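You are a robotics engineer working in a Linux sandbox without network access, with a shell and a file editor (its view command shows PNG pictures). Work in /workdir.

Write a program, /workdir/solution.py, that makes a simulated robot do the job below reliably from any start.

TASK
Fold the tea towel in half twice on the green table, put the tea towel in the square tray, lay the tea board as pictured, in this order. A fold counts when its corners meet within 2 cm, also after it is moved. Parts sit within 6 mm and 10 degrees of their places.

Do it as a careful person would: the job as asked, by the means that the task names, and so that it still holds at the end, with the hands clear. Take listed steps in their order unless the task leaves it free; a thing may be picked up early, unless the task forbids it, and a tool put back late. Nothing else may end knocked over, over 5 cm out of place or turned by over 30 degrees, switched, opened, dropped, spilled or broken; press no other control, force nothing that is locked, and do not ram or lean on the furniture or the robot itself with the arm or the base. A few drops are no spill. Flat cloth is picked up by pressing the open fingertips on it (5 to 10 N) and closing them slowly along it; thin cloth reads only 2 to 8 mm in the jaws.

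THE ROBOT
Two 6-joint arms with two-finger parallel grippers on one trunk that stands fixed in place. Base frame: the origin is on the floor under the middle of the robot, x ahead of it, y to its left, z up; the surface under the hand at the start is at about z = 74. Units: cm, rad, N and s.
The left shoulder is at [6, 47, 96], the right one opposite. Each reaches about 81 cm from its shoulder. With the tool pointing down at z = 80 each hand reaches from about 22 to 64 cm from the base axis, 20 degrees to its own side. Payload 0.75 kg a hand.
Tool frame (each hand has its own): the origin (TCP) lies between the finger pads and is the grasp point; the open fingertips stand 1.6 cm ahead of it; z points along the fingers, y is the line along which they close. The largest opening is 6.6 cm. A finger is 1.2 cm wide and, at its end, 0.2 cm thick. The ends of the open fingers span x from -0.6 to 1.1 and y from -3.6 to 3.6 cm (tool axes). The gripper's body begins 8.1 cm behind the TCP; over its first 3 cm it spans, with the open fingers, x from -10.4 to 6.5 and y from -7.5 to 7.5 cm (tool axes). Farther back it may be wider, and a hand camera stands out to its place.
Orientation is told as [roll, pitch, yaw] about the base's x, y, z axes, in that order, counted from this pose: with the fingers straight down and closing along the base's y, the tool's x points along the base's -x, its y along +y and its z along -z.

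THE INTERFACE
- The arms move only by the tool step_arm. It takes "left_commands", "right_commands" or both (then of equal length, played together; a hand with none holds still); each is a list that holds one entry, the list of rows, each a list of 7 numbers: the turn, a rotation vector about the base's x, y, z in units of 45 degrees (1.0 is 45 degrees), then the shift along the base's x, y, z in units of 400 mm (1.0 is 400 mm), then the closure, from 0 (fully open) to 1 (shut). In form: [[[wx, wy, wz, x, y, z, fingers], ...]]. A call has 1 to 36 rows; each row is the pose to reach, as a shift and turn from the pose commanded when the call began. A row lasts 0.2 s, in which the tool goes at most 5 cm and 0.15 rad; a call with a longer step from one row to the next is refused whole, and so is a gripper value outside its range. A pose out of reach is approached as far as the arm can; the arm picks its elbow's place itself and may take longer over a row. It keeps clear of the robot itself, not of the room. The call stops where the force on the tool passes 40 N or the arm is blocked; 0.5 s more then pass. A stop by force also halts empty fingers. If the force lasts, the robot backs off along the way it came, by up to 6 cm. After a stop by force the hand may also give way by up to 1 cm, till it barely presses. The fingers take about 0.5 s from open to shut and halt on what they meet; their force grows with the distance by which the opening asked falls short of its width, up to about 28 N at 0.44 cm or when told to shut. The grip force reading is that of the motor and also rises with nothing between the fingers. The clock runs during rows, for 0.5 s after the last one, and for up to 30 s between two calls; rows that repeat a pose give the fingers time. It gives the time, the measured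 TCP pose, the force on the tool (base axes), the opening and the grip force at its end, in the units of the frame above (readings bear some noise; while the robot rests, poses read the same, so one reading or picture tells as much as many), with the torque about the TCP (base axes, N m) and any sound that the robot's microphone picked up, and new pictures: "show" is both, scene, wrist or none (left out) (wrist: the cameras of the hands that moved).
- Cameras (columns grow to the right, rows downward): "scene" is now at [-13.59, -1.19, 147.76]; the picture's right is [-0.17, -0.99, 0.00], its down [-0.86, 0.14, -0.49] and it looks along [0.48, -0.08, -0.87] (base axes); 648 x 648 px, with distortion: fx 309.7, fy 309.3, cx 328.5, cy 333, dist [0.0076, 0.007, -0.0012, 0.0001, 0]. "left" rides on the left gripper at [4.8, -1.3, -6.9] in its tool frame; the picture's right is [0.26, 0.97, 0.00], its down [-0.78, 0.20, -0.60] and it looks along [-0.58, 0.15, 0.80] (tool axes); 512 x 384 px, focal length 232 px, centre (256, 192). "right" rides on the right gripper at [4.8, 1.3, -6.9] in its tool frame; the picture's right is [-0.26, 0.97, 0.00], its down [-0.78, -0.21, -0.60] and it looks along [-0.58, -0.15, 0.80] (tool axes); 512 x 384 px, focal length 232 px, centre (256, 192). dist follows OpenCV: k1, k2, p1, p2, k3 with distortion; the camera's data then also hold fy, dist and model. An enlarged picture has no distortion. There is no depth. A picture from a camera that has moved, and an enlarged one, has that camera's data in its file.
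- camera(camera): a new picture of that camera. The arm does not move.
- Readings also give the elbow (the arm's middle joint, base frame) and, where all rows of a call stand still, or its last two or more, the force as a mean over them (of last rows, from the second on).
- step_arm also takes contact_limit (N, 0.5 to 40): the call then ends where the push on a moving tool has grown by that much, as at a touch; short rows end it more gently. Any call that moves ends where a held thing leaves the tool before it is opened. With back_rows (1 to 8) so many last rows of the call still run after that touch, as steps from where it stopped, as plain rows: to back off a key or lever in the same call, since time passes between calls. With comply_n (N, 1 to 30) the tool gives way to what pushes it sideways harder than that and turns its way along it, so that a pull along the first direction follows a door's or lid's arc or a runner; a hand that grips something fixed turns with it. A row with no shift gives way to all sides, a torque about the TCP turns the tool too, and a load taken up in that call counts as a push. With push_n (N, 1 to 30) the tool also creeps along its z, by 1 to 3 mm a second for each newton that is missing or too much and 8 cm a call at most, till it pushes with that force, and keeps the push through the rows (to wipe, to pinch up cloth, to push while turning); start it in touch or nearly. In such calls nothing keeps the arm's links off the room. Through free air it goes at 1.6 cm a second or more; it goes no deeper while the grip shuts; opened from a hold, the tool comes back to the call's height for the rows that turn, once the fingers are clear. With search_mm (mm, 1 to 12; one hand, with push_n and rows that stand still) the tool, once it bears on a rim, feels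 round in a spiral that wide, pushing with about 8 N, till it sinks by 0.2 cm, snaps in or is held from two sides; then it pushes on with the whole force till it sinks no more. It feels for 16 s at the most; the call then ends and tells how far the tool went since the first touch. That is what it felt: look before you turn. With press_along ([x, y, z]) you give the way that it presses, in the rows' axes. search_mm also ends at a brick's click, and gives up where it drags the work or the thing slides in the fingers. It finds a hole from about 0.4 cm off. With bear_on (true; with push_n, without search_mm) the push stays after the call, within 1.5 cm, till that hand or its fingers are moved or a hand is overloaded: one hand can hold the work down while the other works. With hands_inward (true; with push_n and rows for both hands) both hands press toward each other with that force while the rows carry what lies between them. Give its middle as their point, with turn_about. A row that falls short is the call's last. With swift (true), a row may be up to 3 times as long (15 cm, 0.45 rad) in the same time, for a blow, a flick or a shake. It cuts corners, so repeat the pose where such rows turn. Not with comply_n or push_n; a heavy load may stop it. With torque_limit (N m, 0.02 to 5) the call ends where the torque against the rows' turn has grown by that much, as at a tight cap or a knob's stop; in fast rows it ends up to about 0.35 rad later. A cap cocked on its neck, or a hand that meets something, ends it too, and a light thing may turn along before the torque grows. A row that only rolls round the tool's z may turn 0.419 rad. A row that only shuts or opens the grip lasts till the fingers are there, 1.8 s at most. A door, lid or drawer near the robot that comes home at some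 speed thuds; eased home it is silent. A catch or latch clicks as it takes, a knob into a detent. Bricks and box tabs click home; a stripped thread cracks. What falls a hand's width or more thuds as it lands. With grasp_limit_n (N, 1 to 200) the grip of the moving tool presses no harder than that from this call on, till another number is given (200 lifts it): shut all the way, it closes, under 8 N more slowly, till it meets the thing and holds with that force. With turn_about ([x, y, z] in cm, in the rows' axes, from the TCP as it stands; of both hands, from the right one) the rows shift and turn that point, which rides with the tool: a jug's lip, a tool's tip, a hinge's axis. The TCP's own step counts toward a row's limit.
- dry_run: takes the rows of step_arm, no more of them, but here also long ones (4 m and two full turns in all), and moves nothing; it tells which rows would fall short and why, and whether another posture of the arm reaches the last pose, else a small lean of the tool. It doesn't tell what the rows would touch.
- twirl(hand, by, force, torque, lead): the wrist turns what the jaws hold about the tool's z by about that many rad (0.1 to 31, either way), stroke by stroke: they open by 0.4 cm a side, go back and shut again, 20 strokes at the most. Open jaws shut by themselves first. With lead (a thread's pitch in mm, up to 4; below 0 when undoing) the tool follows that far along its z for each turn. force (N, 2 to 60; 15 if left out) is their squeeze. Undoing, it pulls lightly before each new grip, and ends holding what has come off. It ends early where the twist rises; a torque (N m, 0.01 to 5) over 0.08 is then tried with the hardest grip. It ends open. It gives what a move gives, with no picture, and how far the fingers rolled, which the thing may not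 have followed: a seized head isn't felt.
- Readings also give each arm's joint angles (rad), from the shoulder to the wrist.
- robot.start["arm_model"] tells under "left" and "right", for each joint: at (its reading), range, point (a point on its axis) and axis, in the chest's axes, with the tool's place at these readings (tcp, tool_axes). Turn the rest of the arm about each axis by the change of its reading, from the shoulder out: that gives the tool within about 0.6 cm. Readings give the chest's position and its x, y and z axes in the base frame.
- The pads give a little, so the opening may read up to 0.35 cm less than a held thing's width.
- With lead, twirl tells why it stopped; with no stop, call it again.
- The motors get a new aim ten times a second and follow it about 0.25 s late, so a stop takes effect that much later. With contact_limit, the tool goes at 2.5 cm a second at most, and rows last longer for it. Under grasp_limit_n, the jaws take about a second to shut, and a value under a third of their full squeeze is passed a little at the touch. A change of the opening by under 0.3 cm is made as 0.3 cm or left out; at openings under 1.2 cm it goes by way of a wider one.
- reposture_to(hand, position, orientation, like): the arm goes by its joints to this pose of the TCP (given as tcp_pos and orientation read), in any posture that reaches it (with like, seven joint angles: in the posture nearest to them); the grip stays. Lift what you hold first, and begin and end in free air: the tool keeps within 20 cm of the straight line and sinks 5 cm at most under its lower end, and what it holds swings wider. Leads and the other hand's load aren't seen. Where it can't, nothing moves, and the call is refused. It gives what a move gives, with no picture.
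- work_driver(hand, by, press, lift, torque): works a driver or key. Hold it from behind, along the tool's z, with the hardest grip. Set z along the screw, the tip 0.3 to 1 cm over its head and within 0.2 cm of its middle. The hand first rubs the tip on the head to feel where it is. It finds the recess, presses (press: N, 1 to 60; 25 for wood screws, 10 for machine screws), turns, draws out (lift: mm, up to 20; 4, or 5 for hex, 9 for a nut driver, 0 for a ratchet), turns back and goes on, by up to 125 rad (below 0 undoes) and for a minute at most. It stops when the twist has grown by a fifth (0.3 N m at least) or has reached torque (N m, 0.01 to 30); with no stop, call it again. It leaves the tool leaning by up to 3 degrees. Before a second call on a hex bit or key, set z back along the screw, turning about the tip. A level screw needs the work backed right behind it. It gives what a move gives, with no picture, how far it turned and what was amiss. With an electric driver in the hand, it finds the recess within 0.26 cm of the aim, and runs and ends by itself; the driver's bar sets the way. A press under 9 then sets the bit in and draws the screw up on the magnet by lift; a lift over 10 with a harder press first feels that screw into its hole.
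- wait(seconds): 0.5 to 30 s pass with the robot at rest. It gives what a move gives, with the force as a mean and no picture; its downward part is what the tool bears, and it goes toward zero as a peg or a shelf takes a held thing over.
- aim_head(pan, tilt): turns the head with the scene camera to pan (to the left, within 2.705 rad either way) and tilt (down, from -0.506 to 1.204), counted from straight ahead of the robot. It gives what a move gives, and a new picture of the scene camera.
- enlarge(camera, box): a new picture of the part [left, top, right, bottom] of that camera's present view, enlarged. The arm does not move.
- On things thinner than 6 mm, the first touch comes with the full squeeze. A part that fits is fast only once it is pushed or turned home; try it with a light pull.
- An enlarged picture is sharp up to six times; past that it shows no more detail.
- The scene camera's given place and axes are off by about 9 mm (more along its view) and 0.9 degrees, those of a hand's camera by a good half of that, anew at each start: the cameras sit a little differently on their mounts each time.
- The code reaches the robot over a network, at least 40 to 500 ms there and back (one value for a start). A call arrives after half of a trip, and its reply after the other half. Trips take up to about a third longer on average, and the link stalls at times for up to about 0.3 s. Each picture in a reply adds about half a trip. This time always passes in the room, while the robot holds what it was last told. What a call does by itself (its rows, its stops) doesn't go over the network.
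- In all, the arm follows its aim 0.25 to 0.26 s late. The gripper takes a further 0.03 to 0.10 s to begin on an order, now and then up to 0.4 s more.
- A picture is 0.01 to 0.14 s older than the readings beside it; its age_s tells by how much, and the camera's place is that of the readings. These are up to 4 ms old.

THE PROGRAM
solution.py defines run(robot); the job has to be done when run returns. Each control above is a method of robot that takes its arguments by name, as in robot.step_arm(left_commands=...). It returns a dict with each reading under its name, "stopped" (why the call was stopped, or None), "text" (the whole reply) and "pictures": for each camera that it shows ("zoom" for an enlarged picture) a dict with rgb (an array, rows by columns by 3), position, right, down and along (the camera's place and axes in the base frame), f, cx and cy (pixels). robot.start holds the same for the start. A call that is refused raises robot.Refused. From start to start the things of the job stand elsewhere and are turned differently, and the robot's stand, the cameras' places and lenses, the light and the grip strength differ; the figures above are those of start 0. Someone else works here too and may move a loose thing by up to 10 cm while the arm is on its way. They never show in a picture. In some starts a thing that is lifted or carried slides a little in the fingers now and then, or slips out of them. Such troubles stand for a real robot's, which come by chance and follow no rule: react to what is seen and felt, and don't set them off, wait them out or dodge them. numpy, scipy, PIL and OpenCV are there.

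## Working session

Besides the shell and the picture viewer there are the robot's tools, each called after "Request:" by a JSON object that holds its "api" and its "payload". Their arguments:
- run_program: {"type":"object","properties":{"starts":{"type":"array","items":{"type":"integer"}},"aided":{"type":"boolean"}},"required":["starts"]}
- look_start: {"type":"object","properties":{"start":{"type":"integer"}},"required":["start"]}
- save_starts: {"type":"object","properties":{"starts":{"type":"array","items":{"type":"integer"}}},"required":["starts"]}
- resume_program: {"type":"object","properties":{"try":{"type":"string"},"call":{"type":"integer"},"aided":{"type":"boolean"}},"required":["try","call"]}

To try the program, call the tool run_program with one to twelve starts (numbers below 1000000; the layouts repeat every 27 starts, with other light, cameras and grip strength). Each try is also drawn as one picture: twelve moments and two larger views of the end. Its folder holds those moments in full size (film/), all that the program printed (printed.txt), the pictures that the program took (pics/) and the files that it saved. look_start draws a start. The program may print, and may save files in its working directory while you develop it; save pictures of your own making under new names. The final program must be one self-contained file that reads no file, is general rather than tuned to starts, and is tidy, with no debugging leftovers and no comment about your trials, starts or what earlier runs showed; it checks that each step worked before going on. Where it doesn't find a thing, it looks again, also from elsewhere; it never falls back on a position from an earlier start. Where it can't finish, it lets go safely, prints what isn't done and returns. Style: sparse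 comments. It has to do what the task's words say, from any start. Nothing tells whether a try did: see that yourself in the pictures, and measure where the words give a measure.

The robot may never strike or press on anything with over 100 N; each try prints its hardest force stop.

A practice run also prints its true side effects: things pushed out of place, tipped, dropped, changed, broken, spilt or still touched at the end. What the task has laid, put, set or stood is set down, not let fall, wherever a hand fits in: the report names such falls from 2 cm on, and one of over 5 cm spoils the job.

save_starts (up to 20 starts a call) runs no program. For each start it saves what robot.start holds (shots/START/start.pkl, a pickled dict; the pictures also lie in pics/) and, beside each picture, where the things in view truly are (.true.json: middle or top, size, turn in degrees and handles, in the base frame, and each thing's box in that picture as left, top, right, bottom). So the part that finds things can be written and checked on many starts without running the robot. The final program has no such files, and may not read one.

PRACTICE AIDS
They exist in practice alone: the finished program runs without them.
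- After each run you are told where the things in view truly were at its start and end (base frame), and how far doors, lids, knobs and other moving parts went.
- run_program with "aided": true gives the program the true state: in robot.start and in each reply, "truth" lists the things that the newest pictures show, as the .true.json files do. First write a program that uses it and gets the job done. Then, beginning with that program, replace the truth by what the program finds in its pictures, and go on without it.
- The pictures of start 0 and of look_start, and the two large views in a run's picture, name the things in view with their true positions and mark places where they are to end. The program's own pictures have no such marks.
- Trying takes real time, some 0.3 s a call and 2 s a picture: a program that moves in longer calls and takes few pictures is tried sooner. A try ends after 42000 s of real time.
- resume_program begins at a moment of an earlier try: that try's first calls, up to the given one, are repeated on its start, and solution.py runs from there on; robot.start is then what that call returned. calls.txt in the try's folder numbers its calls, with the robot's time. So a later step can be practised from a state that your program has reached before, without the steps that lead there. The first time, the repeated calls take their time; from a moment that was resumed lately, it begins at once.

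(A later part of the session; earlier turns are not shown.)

```bash
cd /workdir; ls; wc -l src/*.py; cat src/h_folder.py
```

```text
L.py
all27.py
all27.txt
all27b.txt
an60.py
body.py
body2.py
body3.py
build.sh
calfit.py
calmod.py
calmod2.py
calplan.py
calrep.py
col.py
cv.py
d1.py
d10.py
d11.py
d12.py
d13.py
d14.py
d15.py
d16.py
d17.py
d18.py
d19.py
d2.py
d3.py
d4.py
d5.py
d6.py
d7.py
d8.py
d9.py
data
det.py
dry.py
dry2.py
ed.py
exp
f1log.py
f1v.py
f2.sh
f2abs.py
f2log.py
fake.py
ff.py
fl.py
fr.py
fz.py
kin.py
kinfit.py
last.sh
lay.py
lg.sh
log.txt
mont.py
names.py
obs.pkl
off.py
p.py
pick.py
pics
plans.py
potp.py
prof.py
pv.pkl
pv.py
r.sh
runs
sc.py
seq.py
sh.py
shots
show_truth.py
sight.pkl
slots
solution.py
spv.py
sq.py
src
src_078
src_079
src_080
start0
sv.py
t.py
tl.py
tp.py
tp2.py
tp3.py
tp4.py
tv.py
var.txt
vis.py
wl.py
wm.py
wm2.py
wm3.py
zones.py
zz.py
   462 src/a_core.py
   195 src/b_board.py
   175 src/c_things.py
   188 src/d_scene.py
   169 src/e_porter.py
   383 src/f_hands.py
   208 src/g_cloth.py
   904 src/h_folder.py
    41 src/i_main.py
  2725 total


# ---------------------------------------------------------------- handling the towel

PAD = np.array([0.5, 0.0, TIP])
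SIDE = {"left": 1, "right": -1}
AHEAD = np.array([1.0, 0.0])
PRESSING = {"press_along": [0, 0, -1]}
PITCHES = np.radians([0, 12, 22, 30, 36, 42, 48, 54, -12, -22, -30])
DRIFT = 0.6
INSET = 3.6
RIDGE_INSET, FLAP, TRAY_FLAP = 1.9, 2.8, 5.3
DEPTH, TRAY_DEPTH = 2.0, 2.4
SCOOP_ROLL, SCOOP_JAWS = 1.45, 3.8
SCOOP_PITCHES = {0.75: 0.0, 0.7: 0.1, 0.65: 0.2, 0.85: 0.4, 0.6: 0.8, 0.55: 1.6, 0.5: 3.0}
# The steps of turning an end over, as (part of the way, height, pitch, roll), and changes to them with their costs.
TURN = np.array([[0.08, 2.8, 0.78, 1.6], [0.28, 6.5, 1.05, 2.2], [0.48, 9.9, 1.2, 3.1], [0.68, 9.2, 1.2, 3.7],
                 [0.87, 6.0, 1.0, 4.0], [0.96, 3.4, 0.85, 4.15], [1.0, 1.6, 0.78, 4.2]])
DODGES = sorted((1.5 * rise + 4 * abs(pitch) - 4 * roll, (0, rise, pitch, roll))
                for rise, pitch, roll in product((0, 0.8, 1.6), (0, -0.1, 0.1, -0.2, 0.2, -0.35), (0, -0.3)))
TWIST = 1.9


def touching(point, axes):
    return point - axes @ PAD, axes


def holding(hand, xy, height, yaw, lean=np.zeros(2)):
    """The pose with the fingertips at a point, leant along a vector and as much farther out as the reach needs."""
    point = at(xy, TABLE + height)
    leans = lean + np.arange(0, 1.3, 0.01)[:, None] * heading(bearing(hand, point))
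    fingers = at(unit(leans) * np.sin(norm(leans))[:, None], -np.cos(norm(leans)))
    stretch = norm(point - (HAND_LENGTH + TIP) * fingers - SHOULDER[hand])
    lean = leans[np.argmin(np.maximum(stretch - 2 * norm(leans), 56.6))]
    return touching(point, tool(yaw, norm(lean), angle_of(lean)))


def clamping(xy, height, yaw, pitch, roll):
    """The pose with the shut fingertips at a point, pointing along the yaw and rolled about themselves."""
    axes = tool(yaw, pitch, yaw) @ rz(roll)
    return at(xy, TABLE + height) - TIP * axes[:, 2], axes


def hand_gap(step):
    left, right = (position + gripper_points(4.0)[0] @ axes.T for position, axes in step.values())
    return cdist(left, right).min()


def inward_lean(span):
    """How far two hands have to lean toward each other to pinch a span apart without touching."""
    return np.clip(1.0 - 0.034 * span, 0.25, 0.75)


def blend(first, last, part):
    return first + part * (last - first)


def cheapest(ways):
    """Of ways that begin with their cost, the first that costs least."""
    return min(ways, key=lambda way: way[0])


def folded(middle, length):
    """The corners of the folded towel lying straight ahead: near left, near right, far right, far left."""
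    return middle + SQUARE[[1, 2, 3, 0]] * [length, TOWEL / 2]


def mirrored(point, corners):
    """Where a point near the near end comes to lie when that end is laid on the far one."""
    near_left, near_right, far_right, far_left = corners
    near, far = unit(near_right - near_left), unit(far_right - far_left)
    return far_left + ((point - near_left) @ near) * far - ((point - near_left) @ left_of(near)) * left_of(far)


def turning(hand, grip, start, corners, steps):
    """The poses of a hand that turns the near end over like a page; it comes down farther out, its other side up."""
    end = mirrored(start, corners) + [-1.1, 0.65 + 0.5 * SIDE[hand]]
    spin = wrap(angle_of(mirrored(start + heading(grip.yaw), corners) - mirrored(start, corners)) - grip.yaw)
    return [clamping(blend(start, end, part), height, grip.yaw + spin * part, pitch, -SIDE[hand] * roll)
            for part, height, pitch, roll in steps]


def headroom(swept):
    """How tall a thing may be at each place of the table while the hands go through some poses."""
    points = np.vstack([position + gripper_points(SCOOP_JAWS)[0] @ axes.T for position, axes in swept])
    lowest = np.full(MAP.shape, 99, np.float32)
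    np.minimum.at(lowest, MAP.index(points), points[:, 2] - TABLE - 1.3)
    return cv2.erode(lowest, disc(2.4 / MAP.step))


@dataclass
class Grip:
    """A place to pinch the cloth. The fingers close across the yaw and lean along it."""
    xy: np.ndarray
    yaw: float
    pitch: float = 0.0
    tilt: float = 0.0
    floor: float = TABLE
    roll: float = 0.0

    def pose(self, height=0.0):
        axes = turn(self.tilt * at(heading(self.yaw), 0.0)) @ tool(self.yaw, self.pitch, self.yaw) @ rz(self.roll)
        return touching(at(self.xy, self.floor + height + 0.6 * abs(np.sin(self.pitch))), axes)

    @property
    def lean(self):
        return self.pitch * heading(self.yaw)

    def moved(self, shift):
        return replace(self, xy=self.xy + shift)

    def inside(self, hand, depth):
        """The place of a finger in the arch that this grip has raised, some way inside the border."""
        return self.xy + (depth - RIDGE_INSET) * heading(self.yaw) - 0.2 * SIDE[hand] * left_of(heading(self.yaw))

    def scooping(self, hand, depth, width):
        """This grip rolled over its far finger, which then lies on the table in line with the arch."""
        rolled = replace(self, roll=-SIDE[hand] * SCOOP_ROLL)
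        middle = at(self.inside(hand, depth), TABLE - 0.3) + rolled.pose()[1] @ (PAD - [0, SIDE[hand] * width / 2, TIP])
        return replace(rolled, xy=middle[:2], floor=middle[2])


@dataclass
class Page:
    """A hand's part in the second fold: its grips that gather, enter and clamp, and its steps that turn the end over."""
    gather: Grip
    entry: Grip
    end: Grip
    steps: np.ndarray

    def sweep(self, hand, corners):
        scoops = [grip.scooping(hand, depth, SCOOP_JAWS).pose() for grip, depth in ((self.entry, -1.5), (self.entry, 2), (self.end, 2))]
        return [self.gather.pose(), *scoops, *turning(hand, self.end, self.end.xy, corners, self.steps)]


def poses(grips, height=0.0):
    return {hand: grip.pose(height) for hand, grip in grips.items()}


def together(left, right, gap=2.8):
    """Join the costed grips of two hands into pairs that keep clear of each other, the best first."""
    pairs = sorted(((a + b, {"left": one, "right": two}) for a, one in left for b, two in right), key=lambda pair: pair[0])
    return (pair for pair in pairs if hand_gap(poses(pair[1])) > gap)


class Folder:
    """Spreads the towel, folds it twice and lays it in the tray."""

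    def __init__(self, rig, scene, porter):
        self.rig, self.scene, self.porter = rig, scene, porter
        self.place = scene.folding_place()
        self.map_room(scene.loose)
        self.strip, self.square, swept = self.plan_places()
        elbow_room = np.array([self.place[0] - 7, max(self.place[1], -5), 0])
        bare = within(at(self.place, 0.0), FOLDING_SIZE, MAP.xy) | within(elbow_room, np.array([22, 30]), MAP.xy)
        self.headroom = np.where(bare, 0, headroom(swept))

    def plan_places(self):
        """Where the towel lies best when folded once and twice, and the poses that the hands go through there."""
        grid = Grid((self.edge + TOWEL / 2 + 0.5, self.place[1] - 8), (self.place[0] + 2, self.place[1] + 11), 1.25)
        costs = np.array([[min(self.plan_turning(folded(xy, TOWEL))[0] + self.crowding(at(xy, 0.0), (TOWEL - 1, TOWEL / 2 - 1)), 30)
                           for xy in row] for row in grid.xy])
        costs += ndimage.gaussian_filter(costs, 1.0, mode="constant", cval=15)
        strip = grid.peak(-costs - 0.3 * norm(grid.xy - self.place + [2.3, 0]))
        squares = strip + TOWEL / 4 * AHEAD + Grid((-12, -6), (1, 7), 3).xy.reshape(-1, 2)
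        square = min(squares, key=lambda xy: 0.3 * norm(xy - strip - TOWEL / 4 * AHEAD) + self.crowding(at(xy, 0.0), (TOWEL / 2,) * 2)
                     + sum(min(self.plan_taking(folded(xy + [1, miss], TOWEL / 2))[0], 15) for miss in (-1.5, 1.5)))
        pages, (_, grip, helper) = self.plan_turning(folded(strip, TOWEL))[1], self.plan_taking(folded(square, TOWEL / 2))
        if not (pages and helper):
            raise Trouble("there is no room to fold the towel")
        swept = [pose for hand in HANDS for pose in pages[hand].sweep(hand, folded(strip, TOWEL))]
        return strip, square, swept + [helper.pose(), *(grip.scooping("left", depth, SCOOP_JAWS).pose() for depth in (-1.5, 2))]

    def prepare(self):
        """Look over the table, clear the folding place and see how the towel lies."""
        self.scene.survey()
        self.porter.clear(self.headroom)
        self.map_room()
        if not self.scene.towel.any():
            raise Trouble("the towel is not in sight")
        outline = MAP.outline(self.scene.towel)
        return self.look(outline, floor=self.scene.floor(outline.mean(0)))

    def map_room(self, without=()):
        heights = self.scene.heights(without, towel=0)
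        self.room = Room(heights)
        self.free = MAP.distance_to((heights > TABLE) | ~self.scene.ground)
        self.edge = self.scene.front_edge(self.place[1])

    def crowding(self, place, size):
        """What it costs to let the towel cover a rectangle that comes near other things or the table's edge."""
        return 8 * max(0, 1.5 - self.free[within(place, np.array(size), MAP.xy)].min()) ** 2

    def look(self, points, margin=3.0, floor=TABLE):
        view = self.rig.look("scene", at(points, floor), margin)
        middle = (np.min(points, 0) + np.max(points, 0)) / 2
        return Cloth(view, middle, floor, grown(self.scene.pixels_of_things(view), 3), self.scene.ground)

    def effort(self, steps, opening=4.0, apart=2.4, twist=1.0):
        """What a series of poses of one or both hands costs; infinite if one is blocked or out of reach."""
        worst = max(strain(hand, *pose, twist) for step in steps for hand, pose in step.items())
        if worst > 1:
            return np.inf
        spare = min(self.room.spare(*pose, opening) for step in steps for pose in step.values())
        gap = min(hand_gap(step) for step in steps) if len(steps[0]) == 2 else np.inf
        if spare < 0.1 or gap < apart:
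            return np.inf
        return 1.5 * worst ** 2 + 3 * max(0, 1 - spare) + 0.5 * max(0, 4 - gap)

    def grips_at(self, hand, xy, yaw, turns=(0.0,), pitches=PITCHES, tilt=0.0, floor=TABLE):
        """The ways to pinch at a point with their costs, the best first."""
        grips = [(Grip(xy, yaw + turned, pitch, tilt, floor), 1.5 * abs(turned) + abs(pitch)) for turned in turns for pitch in pitches]
        ways = [(cost + self.effort([{hand: grip.pose()}]), grip) for grip, cost in grips]
        return sorted((way for way in ways if way[0] < np.inf), key=lambda way: way[0])

    def follow(self, steps, **options):
        """Go through poses; tells whether that went undisturbed."""
        return not self.rig.move({hand: [(*step[hand], None) for step in steps] for hand in steps[0]}, **options)

    def lift(self, steps):
        """Go through poses after a pinch. The first one takes the pressure off, so that the others are met."""
        return self.follow(steps[:1], speed=1.5) and self.follow(steps[1:], speed=2.5, spin=0.09)

    def tips(self, hand):
        position, axes = self.rig.pose(hand)
        return position + axes @ PAD

    def holds(self, hand):
        return self.rig.closure[hand] == 1 and 0.08 < self.rig.opening(hand) < 2.0

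    def hover(self, grips, width):
        near = all(norm(self.rig.position(hand) - grip.pose()[0]) < 8 for hand, grip in grips.items())
        self.rig.move({hand: [(*grip.pose(height), width) for height in (15, 4)[near:]] for hand, grip in grips.items()})

    def press(self, grips, push):
        """Bring the fingertips down on the cloth; tells whether nothing was in the way."""
        aims = {hand: replace(grip, xy=grip.xy - DRIFT * heading(bearing(hand, grip.xy))) for hand, grip in grips.items()}
        if not all(self.follow([poses(aims, height)], rows=2) for height in (2, 0.7)):
            return False
        self.rig.move({hand: [(None, None, None)] for hand in grips}, rows=5, push_n=push, **PRESSING)
        return all(self.tips(hand)[2] < grip.floor + 2.6 for hand, grip in grips.items())

    def press_true(self, grips, push):
        """Press on the cloth, again with a better aim if the fingertips came down beside their places."""
        rig, aims = self.rig, dict(grips)
        for left in (2, 1, 0):
            if not self.press(aims, push):
                return False
            misses = {hand: self.tips(hand)[:2] - grips[hand].xy for hand in aims}
            aims = {hand: replace(aim, xy=aim.xy - 0.8 * misses[hand]) for hand, aim in aims.items()
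                    if np.hypot(misses[hand] @ left_of(heading(aim.yaw)), 0.5 * misses[hand] @ heading(aim.yaw)) > 0.22}
            if not aims or not left:
                return True
            self.follow([{hand: (rig.position(hand) + 3 * UP, rig.axes(hand)) for hand in aims}], rows=2)

    def gather(self, grips, narrow):
        """Press the open fingertips on the cloth and close them part way; gives the grips on the arch that this raises."""
        rig = self.rig
        self.hover(grips, JAW)
        if not self.press_true(grips, 6.0):
            return None
        before = {hand: self.tips(hand)[:2] for hand in grips}
        rig.move({hand: [(None, None, narrow)] for hand in grips}, rows=5, push_n=6.0, grasp_limit_n=200, **PRESSING)
        return {hand: replace(grip, xy=grip.xy + self.tips(hand)[:2] - before[hand]) for hand, grip in grips.items()}

    def pinch(self, grips, width, least=0.08, attempts=3):
        """Press the open fingertips on the cloth and close them, till they hold at least some thickness."""
        rig = self.rig
        self.hover(grips, width)
        empty = grips
        for attempt in range(attempts):
            if not self.press(empty, 6.0 + attempt):
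                return False
            for _ in range(3):
                if not rig.move({hand: [(None, None, 0.0)] for hand in empty}, rows=int(2 + 1.2 * width), push_n=6.0 + attempt, grasp_limit_n=200, **PRESSING):
                    break
            empty = {hand: grip for hand, grip in empty.items() if not self.holds(hand) or rig.opening(hand) < least}
< truncated lines 392-772 >
...in product((0.4, 0.15, 0.0), (0.6, 0.2)) if cost + extra < best[0] else ():
                    lift, lay = self.halving(grips, TOWEL - 3.5, strip, far, bow, tilt)
                    upright = sum(0.6 - min(axes[:2, 2] @ left_of(heading(strip[2])), 0.6) for _, axes in lay[-1].values())
                    effort = self.effort(lift + lay, 3.0, 2.0) + 0.4 - bow + 1.5 * upright
                    best = cheapest([best, (cost + extra + effort, grips, (strip, far, bow, tilt))])
        return best

    def fold_once(self, cloth):
        """Fold the flat towel in half, or only slide it nearer if the hands cannot do that where it lies."""
        cost, grips, way = self.plan_halving(cloth, "right")
        if cost > 16:
            cost, grips, way = cheapest([(cost, grips, way), self.plan_halving(cloth, "left")])
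        if cost == np.inf:
            return self.shift(cloth.corners, np.array([max(self.edge + TOWEL / 2 + 1, self.place[0] - 4), self.place[1]]))
        if self.pinch(grips, 3.6):
            lift, lay = self.halving(grips, self.span() + 0.6, *way)
            if self.lift(lift) and self.follow(lay, speed=1.8):
                return self.release(HANDS, 3.0, -1.3 * left_of(heading(way[0][2])))
        return self.put_down()

    def scoop(self, hand, grip, depths):
        """The cost and the lean of a grip in which a finger lies under the border at some depths."""
        best = np.inf, grip
        for pitch, cost in SCOOP_PITCHES.items():
            if cost < best[0]:
                leant = replace(grip, pitch=pitch)
                steps = [{hand: leant.scooping(hand, depth, SCOOP_JAWS).pose()} for depth in depths]
                best = cheapest([best, (cost + self.effort(steps, SCOOP_JAWS, twist=TWIST), leant)])
        return best

    def enter(self, arches, depth):
        """Slide a finger along the table into the mouth of each arch; tells whether nothing was in the way."""
        rig = self.rig
        outside, inside = ({hand: arch.scooping(hand, way, SCOOP_JAWS) for hand, arch in arches.items()} for way in (-1.5, depth))
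        self.hover(outside, SCOOP_JAWS)
        if not self.press_true(outside, 3.0):
            return False
        rig.move({hand: [(at(grip.pose()[0], rig.position(hand)[2]), None, None)] for hand, grip in inside.items()},
                 rows=7, push_n=2.0, **PRESSING)
        return self.follow([poses(inside, 0.3)], rows=2)

    def clamp(self, arches, depth, layers):
        """Close the upper fingers on the lower ones; gives where they hold, if they hold so many layers."""
        rig = self.rig
        rig.move({hand: [(*arch.scooping(hand, depth, 0.0).pose(0.4), 0.0)] for hand, arch in arches.items()}, rows=8, grasp_limit_n=200)
        if all(0.035 + 0.073 * layers < rig.opening(hand) < 0.7 for hand in arches):
            return {hand: (rig.position(hand) + TIP * rig.axes(hand)[:, 2])[:2] for hand in arches}
        return None

    def withdraw(self, hands, width, lowest):
        """Raise the upper fingers, let the lower ones sink toward a height, and draw both back out of the cloth."""
        rig, ways = self.rig, {}
        for hand in hands:
            position, axes = rig.pose(hand)
            sink = np.clip(position[2] + TIP * axes[2, 2] - lowest, 0, 0.8)
            opened = position + (width - rig.opening(hand)) / 2 * np.sign(axes[2, 1]) * axes[:, 1] - sink * UP
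            ways[hand] = [(opened + at(-back * unit(axes[:2, 2]), rise), axes, width) for back, rise in ((0, 0), (2, 0.3), (4, 1.8))]
        rig.move({hand: way[:1] for hand, way in ways.items()}, rows=4)
        rig.move({hand: way[1:] for hand, way in ways.items()}, rows=3)
        self.leave(hands)

    def fit_turn(self, hand, grip, corners):
        """The cost and the steps of turning the end over, each changed as little as reach and room allow."""
        costs, steps = np.full(len(TURN), np.inf), TURN.copy()
        for extra, dodge in DODGES:
            poor = np.flatnonzero(costs > extra + 0.3)
            for k, pose in zip(poor, turning(hand, grip, grip.xy, corners, TURN[poor] + dodge) if len(poor) else ()):
                cost = extra + self.effort([{hand: pose}], 1.0, twist=TWIST)
                if cost < costs[k]:
                    costs[k], steps[k] = cost, TURN[k] + dodge
        return costs.max(), steps

    def pages(self, hand, corners):
        """A hand's ways to do its part in the second fold, with their costs."""
        side = SIDE[hand]
        near, far = corners[[0, 3] if hand == "left" else [1, 2]]
        inward = side * left_of(unit(near - far))
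        middle, end = (xy + RIDGE_INSET * inward for xy in ((near + far) / 2, near + FLAP * unit(far - near)))
        ending = np.inf, None, None
        for skew in (0.04, 0.2, 0.35, 0.5):
            cost, grip = self.scoop(hand, Grip(end, angle_of(inward) - side * skew), [2.2])
            if cost + 5 * skew < ending[0]:
                turn_cost, steps = self.fit_turn(hand, grip, corners)
                ending = cheapest([ending, (cost + 5 * skew + turn_cost, grip, steps)])
        ways = []
        for skew in (0.0, 0.15, 0.3) if ending[0] < np.inf else ():
            cost, entry = self.scoop(hand, Grip(middle, angle_of(inward) + side * skew), [-1.5, 2.2])
            for gather in (replace(entry, pitch=pitch) for pitch in (0.5, 0.57, 0.65, 0.73, 0.81, 0.9)):
                ways.append((ending[0] + cost + 6 * skew + 2 * abs(gather.pitch - 0.7) + self.effort([{hand: gather.pose()}], JAW, twist=TWIST),
                             Page(gather, entry, *ending[1:])))
        return [way for way in ways if way[0] < np.inf]

    def plan_turning(self, corners):
        """The cost of the second fold and each hand's part in it."""
        pairs = ((a + b, {"left": one, "right": two}) for (a, one), (b, two) in product(*(self.pages(hand, corners) for hand in HANDS)))
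        for cost, pages in sorted(pairs, key=lambda pair: pair[0]):
            if hand_gap(poses({hand: page.gather for hand, page in pages.items()})) > 1.5:
                left, right = (page.sweep(hand, corners) for hand, page in pages.items())
                if all(hand_gap(dict(zip(HANDS, pair))) > 1.0 for pair in (*zip(left, right), (left[3], right[2]))):
                    return cost, pages
        return np.inf, None

    def shift(self, corners, middle):
        """Slide the folded towel till it lies straight with its middle at a place; tells whether it was moved."""
        centre, along = corners.mean(0), corners[2:].mean(0) - corners[:2].mean(0)
        if norm(middle - centre) + abs(along[1]) / 2 < 0.9:
            return False
        arm, lead = max(norm(along) / 2 - 5.5, 4.0), 2 * unit(middle - centre)
        for direction in heading(np.pi + np.array([-0.3, 0.3, np.pi - 0.3] if arm > 4 else [-0.8, -1.6, 0.0])):
            points = lead + arm * np.array([direction, -direction])
            if self.drag(centre + points, (middle + points @ rz(angle_of(along))[:2, :2] - centre - points)[:, None]):
                return True
        return False

    def take_end(self, pages):
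        """Get a finger under both layers on each side and clamp the near end; gives where the hands hold.

        One hand holds the towel while the finger of the other runs along under its border.
        """
        arches = self.gather({hand: page.gather for hand, page in pages.items()}, 4.9)
        if not (arches and self.follow([poses(arches, 3.5)], rows=3)):
            return None
        entries = {hand: replace(page.entry, xy=arches[hand].xy) for hand, page in pages.items()}
        if not (self.enter(entries, DEPTH) and self.clamp({"right": entries["right"]}, DEPTH, 2)):
            return None
        starts = {}
        for hand in HANDS:
            entry, end = (grip.scooping(hand, DEPTH, SCOOP_JAWS).pose(0.3) for grip in (entries[hand], pages[hand].end))
            self.rig.go(hand, *entry, SCOOP_JAWS, rows=4)
            self.rig.go(hand, *end, speed=0.8, spin=0.06)
            held = self.clamp({hand: pages[hand].end}, DEPTH, 2)
            if not held:
                return None
            starts.update(held)
        return starts

    def fold_again(self, cloth, tolerance):
        """Lay the near end on the far one, or only slide the towel to its place if that makes it much easier."""
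        corners = np.array([*cloth.end(-1), *cloth.end(1)[::-1]])
        cost, pages = self.plan_turning(corners)
        if cost > self.plan_turning(folded(self.strip, TOWEL))[0] + tolerance and self.shift(corners, self.strip) or not pages:
            return None
        starts = self.take_end(pages)
        if starts:
            cloth, ahead = self.look(corners), unit(corners[2:].mean(0) - corners[:2].mean(0))
            near, far = (cloth.beyond(end.mean(0), sense * ahead) for end, sense in ((corners[:2], -1), (corners[2:], 1)))
            if abs(near) < 1.8 and abs(far) < 2.2:
                corners += np.outer([-near, -near, far, far], ahead)
                ways = (turning(hand, page.end, starts[hand], corners, page.steps) for hand, page in pages.items())
                *steps, last = (dict(zip(HANDS, pair)) for pair in zip(*ways))
                if not (self.follow(steps, speed=1.8, spin=0.11) and self.follow([last], rows=4)):
                    return self.put_down()
        return self.withdraw(HANDS, 2.4, TABLE + 1.5)

    # ------------------------------------------------------------ into the tray

    def carrying(self, grip, start, middle, spin, aside, stroke):
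        """Lift the folded towel by its border, turn it and draw it out in the tray."""
        def step(xy, height, yaw):
            ways = [clamping(xy, height, yaw, pitch, -SCOOP_ROLL) for pitch in np.arange(*np.minimum([0.5 + 0.05 * height, 0.5 + 0.1 * height], [0.75, 1.35]), 0.05)]
            return {"left": min(ways, key=lambda pose: max(strain("left", *pose, TWIST), 0.5))}

        trailing = heading(angle_of(middle - start) + spin + aside)
        end = self.scene.tray[:2] - rz(spin)[:2, :2] @ (middle - start) + rz(grip.yaw + spin)[:2, :2] @ [1.7, -0.6]
        lift = [step(blend(start, middle, part), height, grip.yaw) for part, height in ((0.1, 3), (0.7, 10), (1.0, 21))]
        way = (stroke, stroke, stroke, 0.68 * stroke, 0.45 * stroke, 0.21 * stroke, 1.4, 0)
        heights = (21, 21, 15, 11.3, 8.5, 5.3, 3.0, 1.5)
        return lift, [step(end + back * trailing, height, grip.yaw + spin) for back, height in zip(way, heights)]

    def plan_taking(self, corners):
        """The cost of taking the folded towel next to its corners, the left hand's grip and that of the right, which helps."""
        across = unit(corners[2] - corners[3])
        xy = corners[3] + RIDGE_INSET * across - TRAY_FLAP * left_of(across)
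        scoops = ((5 * skew, self.scoop("left", Grip(xy, angle_of(across) + skew), [-1.5, 2.4])) for skew in (0.0, 0.15, 0.3))
        cost, grip = cheapest((extra + cost, grip) for extra, (cost, grip) in scoops)
        helpers = self.grips_at("right", xy + 2.4 * heading(grip.yaw), angle_of(-across), (0.0, -0.15, 0.15), PITCHES[4:8])
        return (cost + helpers[0][0], grip, helpers[0][1]) if helpers and cost < np.inf else (np.inf, None, None)

    def plan_carrying(self, grip, corners):
        """The cost and the way of laying the folded towel in the tray."""
        across = unit(corners[2] - corners[3])
        middle = corners[3] + TOWEL / 4 * across - 6.7 * left_of(across)
        plans = []
        for spin, aside, stroke in product(np.arange(-0.3, 1.8, 0.12), (0.0, -0.3, 0.3), (18, 15, 12)):
            way = middle, spin, aside, stroke
            lift, lay = self.carrying(grip, grip.inside("left", TRAY_DEPTH), *way)
            fit = 1.5 * np.sin(2 * (angle_of(across) + spin - self.scene.tray[2])) ** 4 + 2 * abs(aside) + 0.2 * (18 - stroke) + 0.3 * abs(spin)
            plans.append((fit + self.effort(lift + lay, 1.4, twist=TWIST), way))
        return cheapest(plans)

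    def to_tray(self, cloth, tolerance):
        """While the right hand holds an arch up, the left one takes all four layers; it lays them in the tray."""
        left, right = cloth.end(1)
        corners = np.array([*cloth.corners[:2], right, left])
        cost, grip, helper = self.plan_taking(corners)
        if cost > self.plan_taking(folded(self.square, TOWEL / 2))[0] + tolerance and self.shift(corners, self.square) or not helper:
            return None
        cost, way = self.plan_carrying(grip, corners)
        if cost == np.inf:
            return self.porter.clear(np.where(grown(within(self.scene.tray, TRAY_SIZE, MAP.xy), 12 / MAP.step), 2, self.headroom))
        arch = self.gather({"right": helper}, 4.6)
        if not arch:
            return self.leave(["right"])
        ahead = left_of(unit(right - left))
        arches = {"left": grip.moved(((arch["right"].xy - helper.xy) @ ahead) * ahead)}
        inside = self.enter(arches, TRAY_DEPTH)
        self.follow([poses(arch, 4)], rows=3)
        start = inside and self.clamp(arches, TRAY_DEPTH, 4)
        if start:
            self.rig.park(["right"])
            lift, lay = self.carrying(grip, start["left"], *way)
            if not (self.follow(lift + lay[:2], speed=2.2, spin=0.09) and self.follow(lay[2:], speed=1.8)):
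                return self.put_down()
        return self.withdraw(["left"], SCOOP_JAWS, TRAY_FLOOR + 0.5)

    # ------------------------------------------------------------ all in turn

    def stage(self, cloth, leniency):
        """How far the towel is: 1 folded once, 2 folded twice, 3 in the tray; 0 if it is not folded neatly."""
        try:
            sides, stray, lack = cloth.flaws(TOWEL / 2, TOWEL / 2)
        except Trouble:
            return 0
        if stray > 1.3 * leniency or lack > 1.6 * leniency or cloth.evenness() < 0.95 - leniency:
            return 0
        if np.abs(sides - [0, TOWEL / 2, 0, TOWEL / 2]).max() < 1.6:
            return 1
        if sides.max() < 1.45 * leniency and np.abs(sides).sum() < 3.6 * leniency:
            return 2 + within(self.scene.tray, TRAY_SIZE - 13, cloth.middle)
        return 0

    def fold_and_stow(self):
        """Do one step after the other, look after each, and begin anew where the folds are not neat."""
        for leniency in (1.0, 1.1, 1.25, 1.5):
            cloth = self.iron(self.spread(), [0, 2], 0.9, 0.4)
            self.fold_once(self.iron(cloth, [3, 1], -1.0, 1.0))
            attempts = {1: 0, 2: 0}
            while max(attempts.values()) < 6:
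                cloth = self.prepare()
                stage = self.stage(cloth, leniency)
                if stage == 3:
                    return
                if not stage:
                    break
                attempts[stage] += 1
                (self.fold_again if stage == 1 else self.to_tray)(cloth, 4 * attempts[stage])
        raise Trouble("the towel could not be folded neatly and put in the tray")
```

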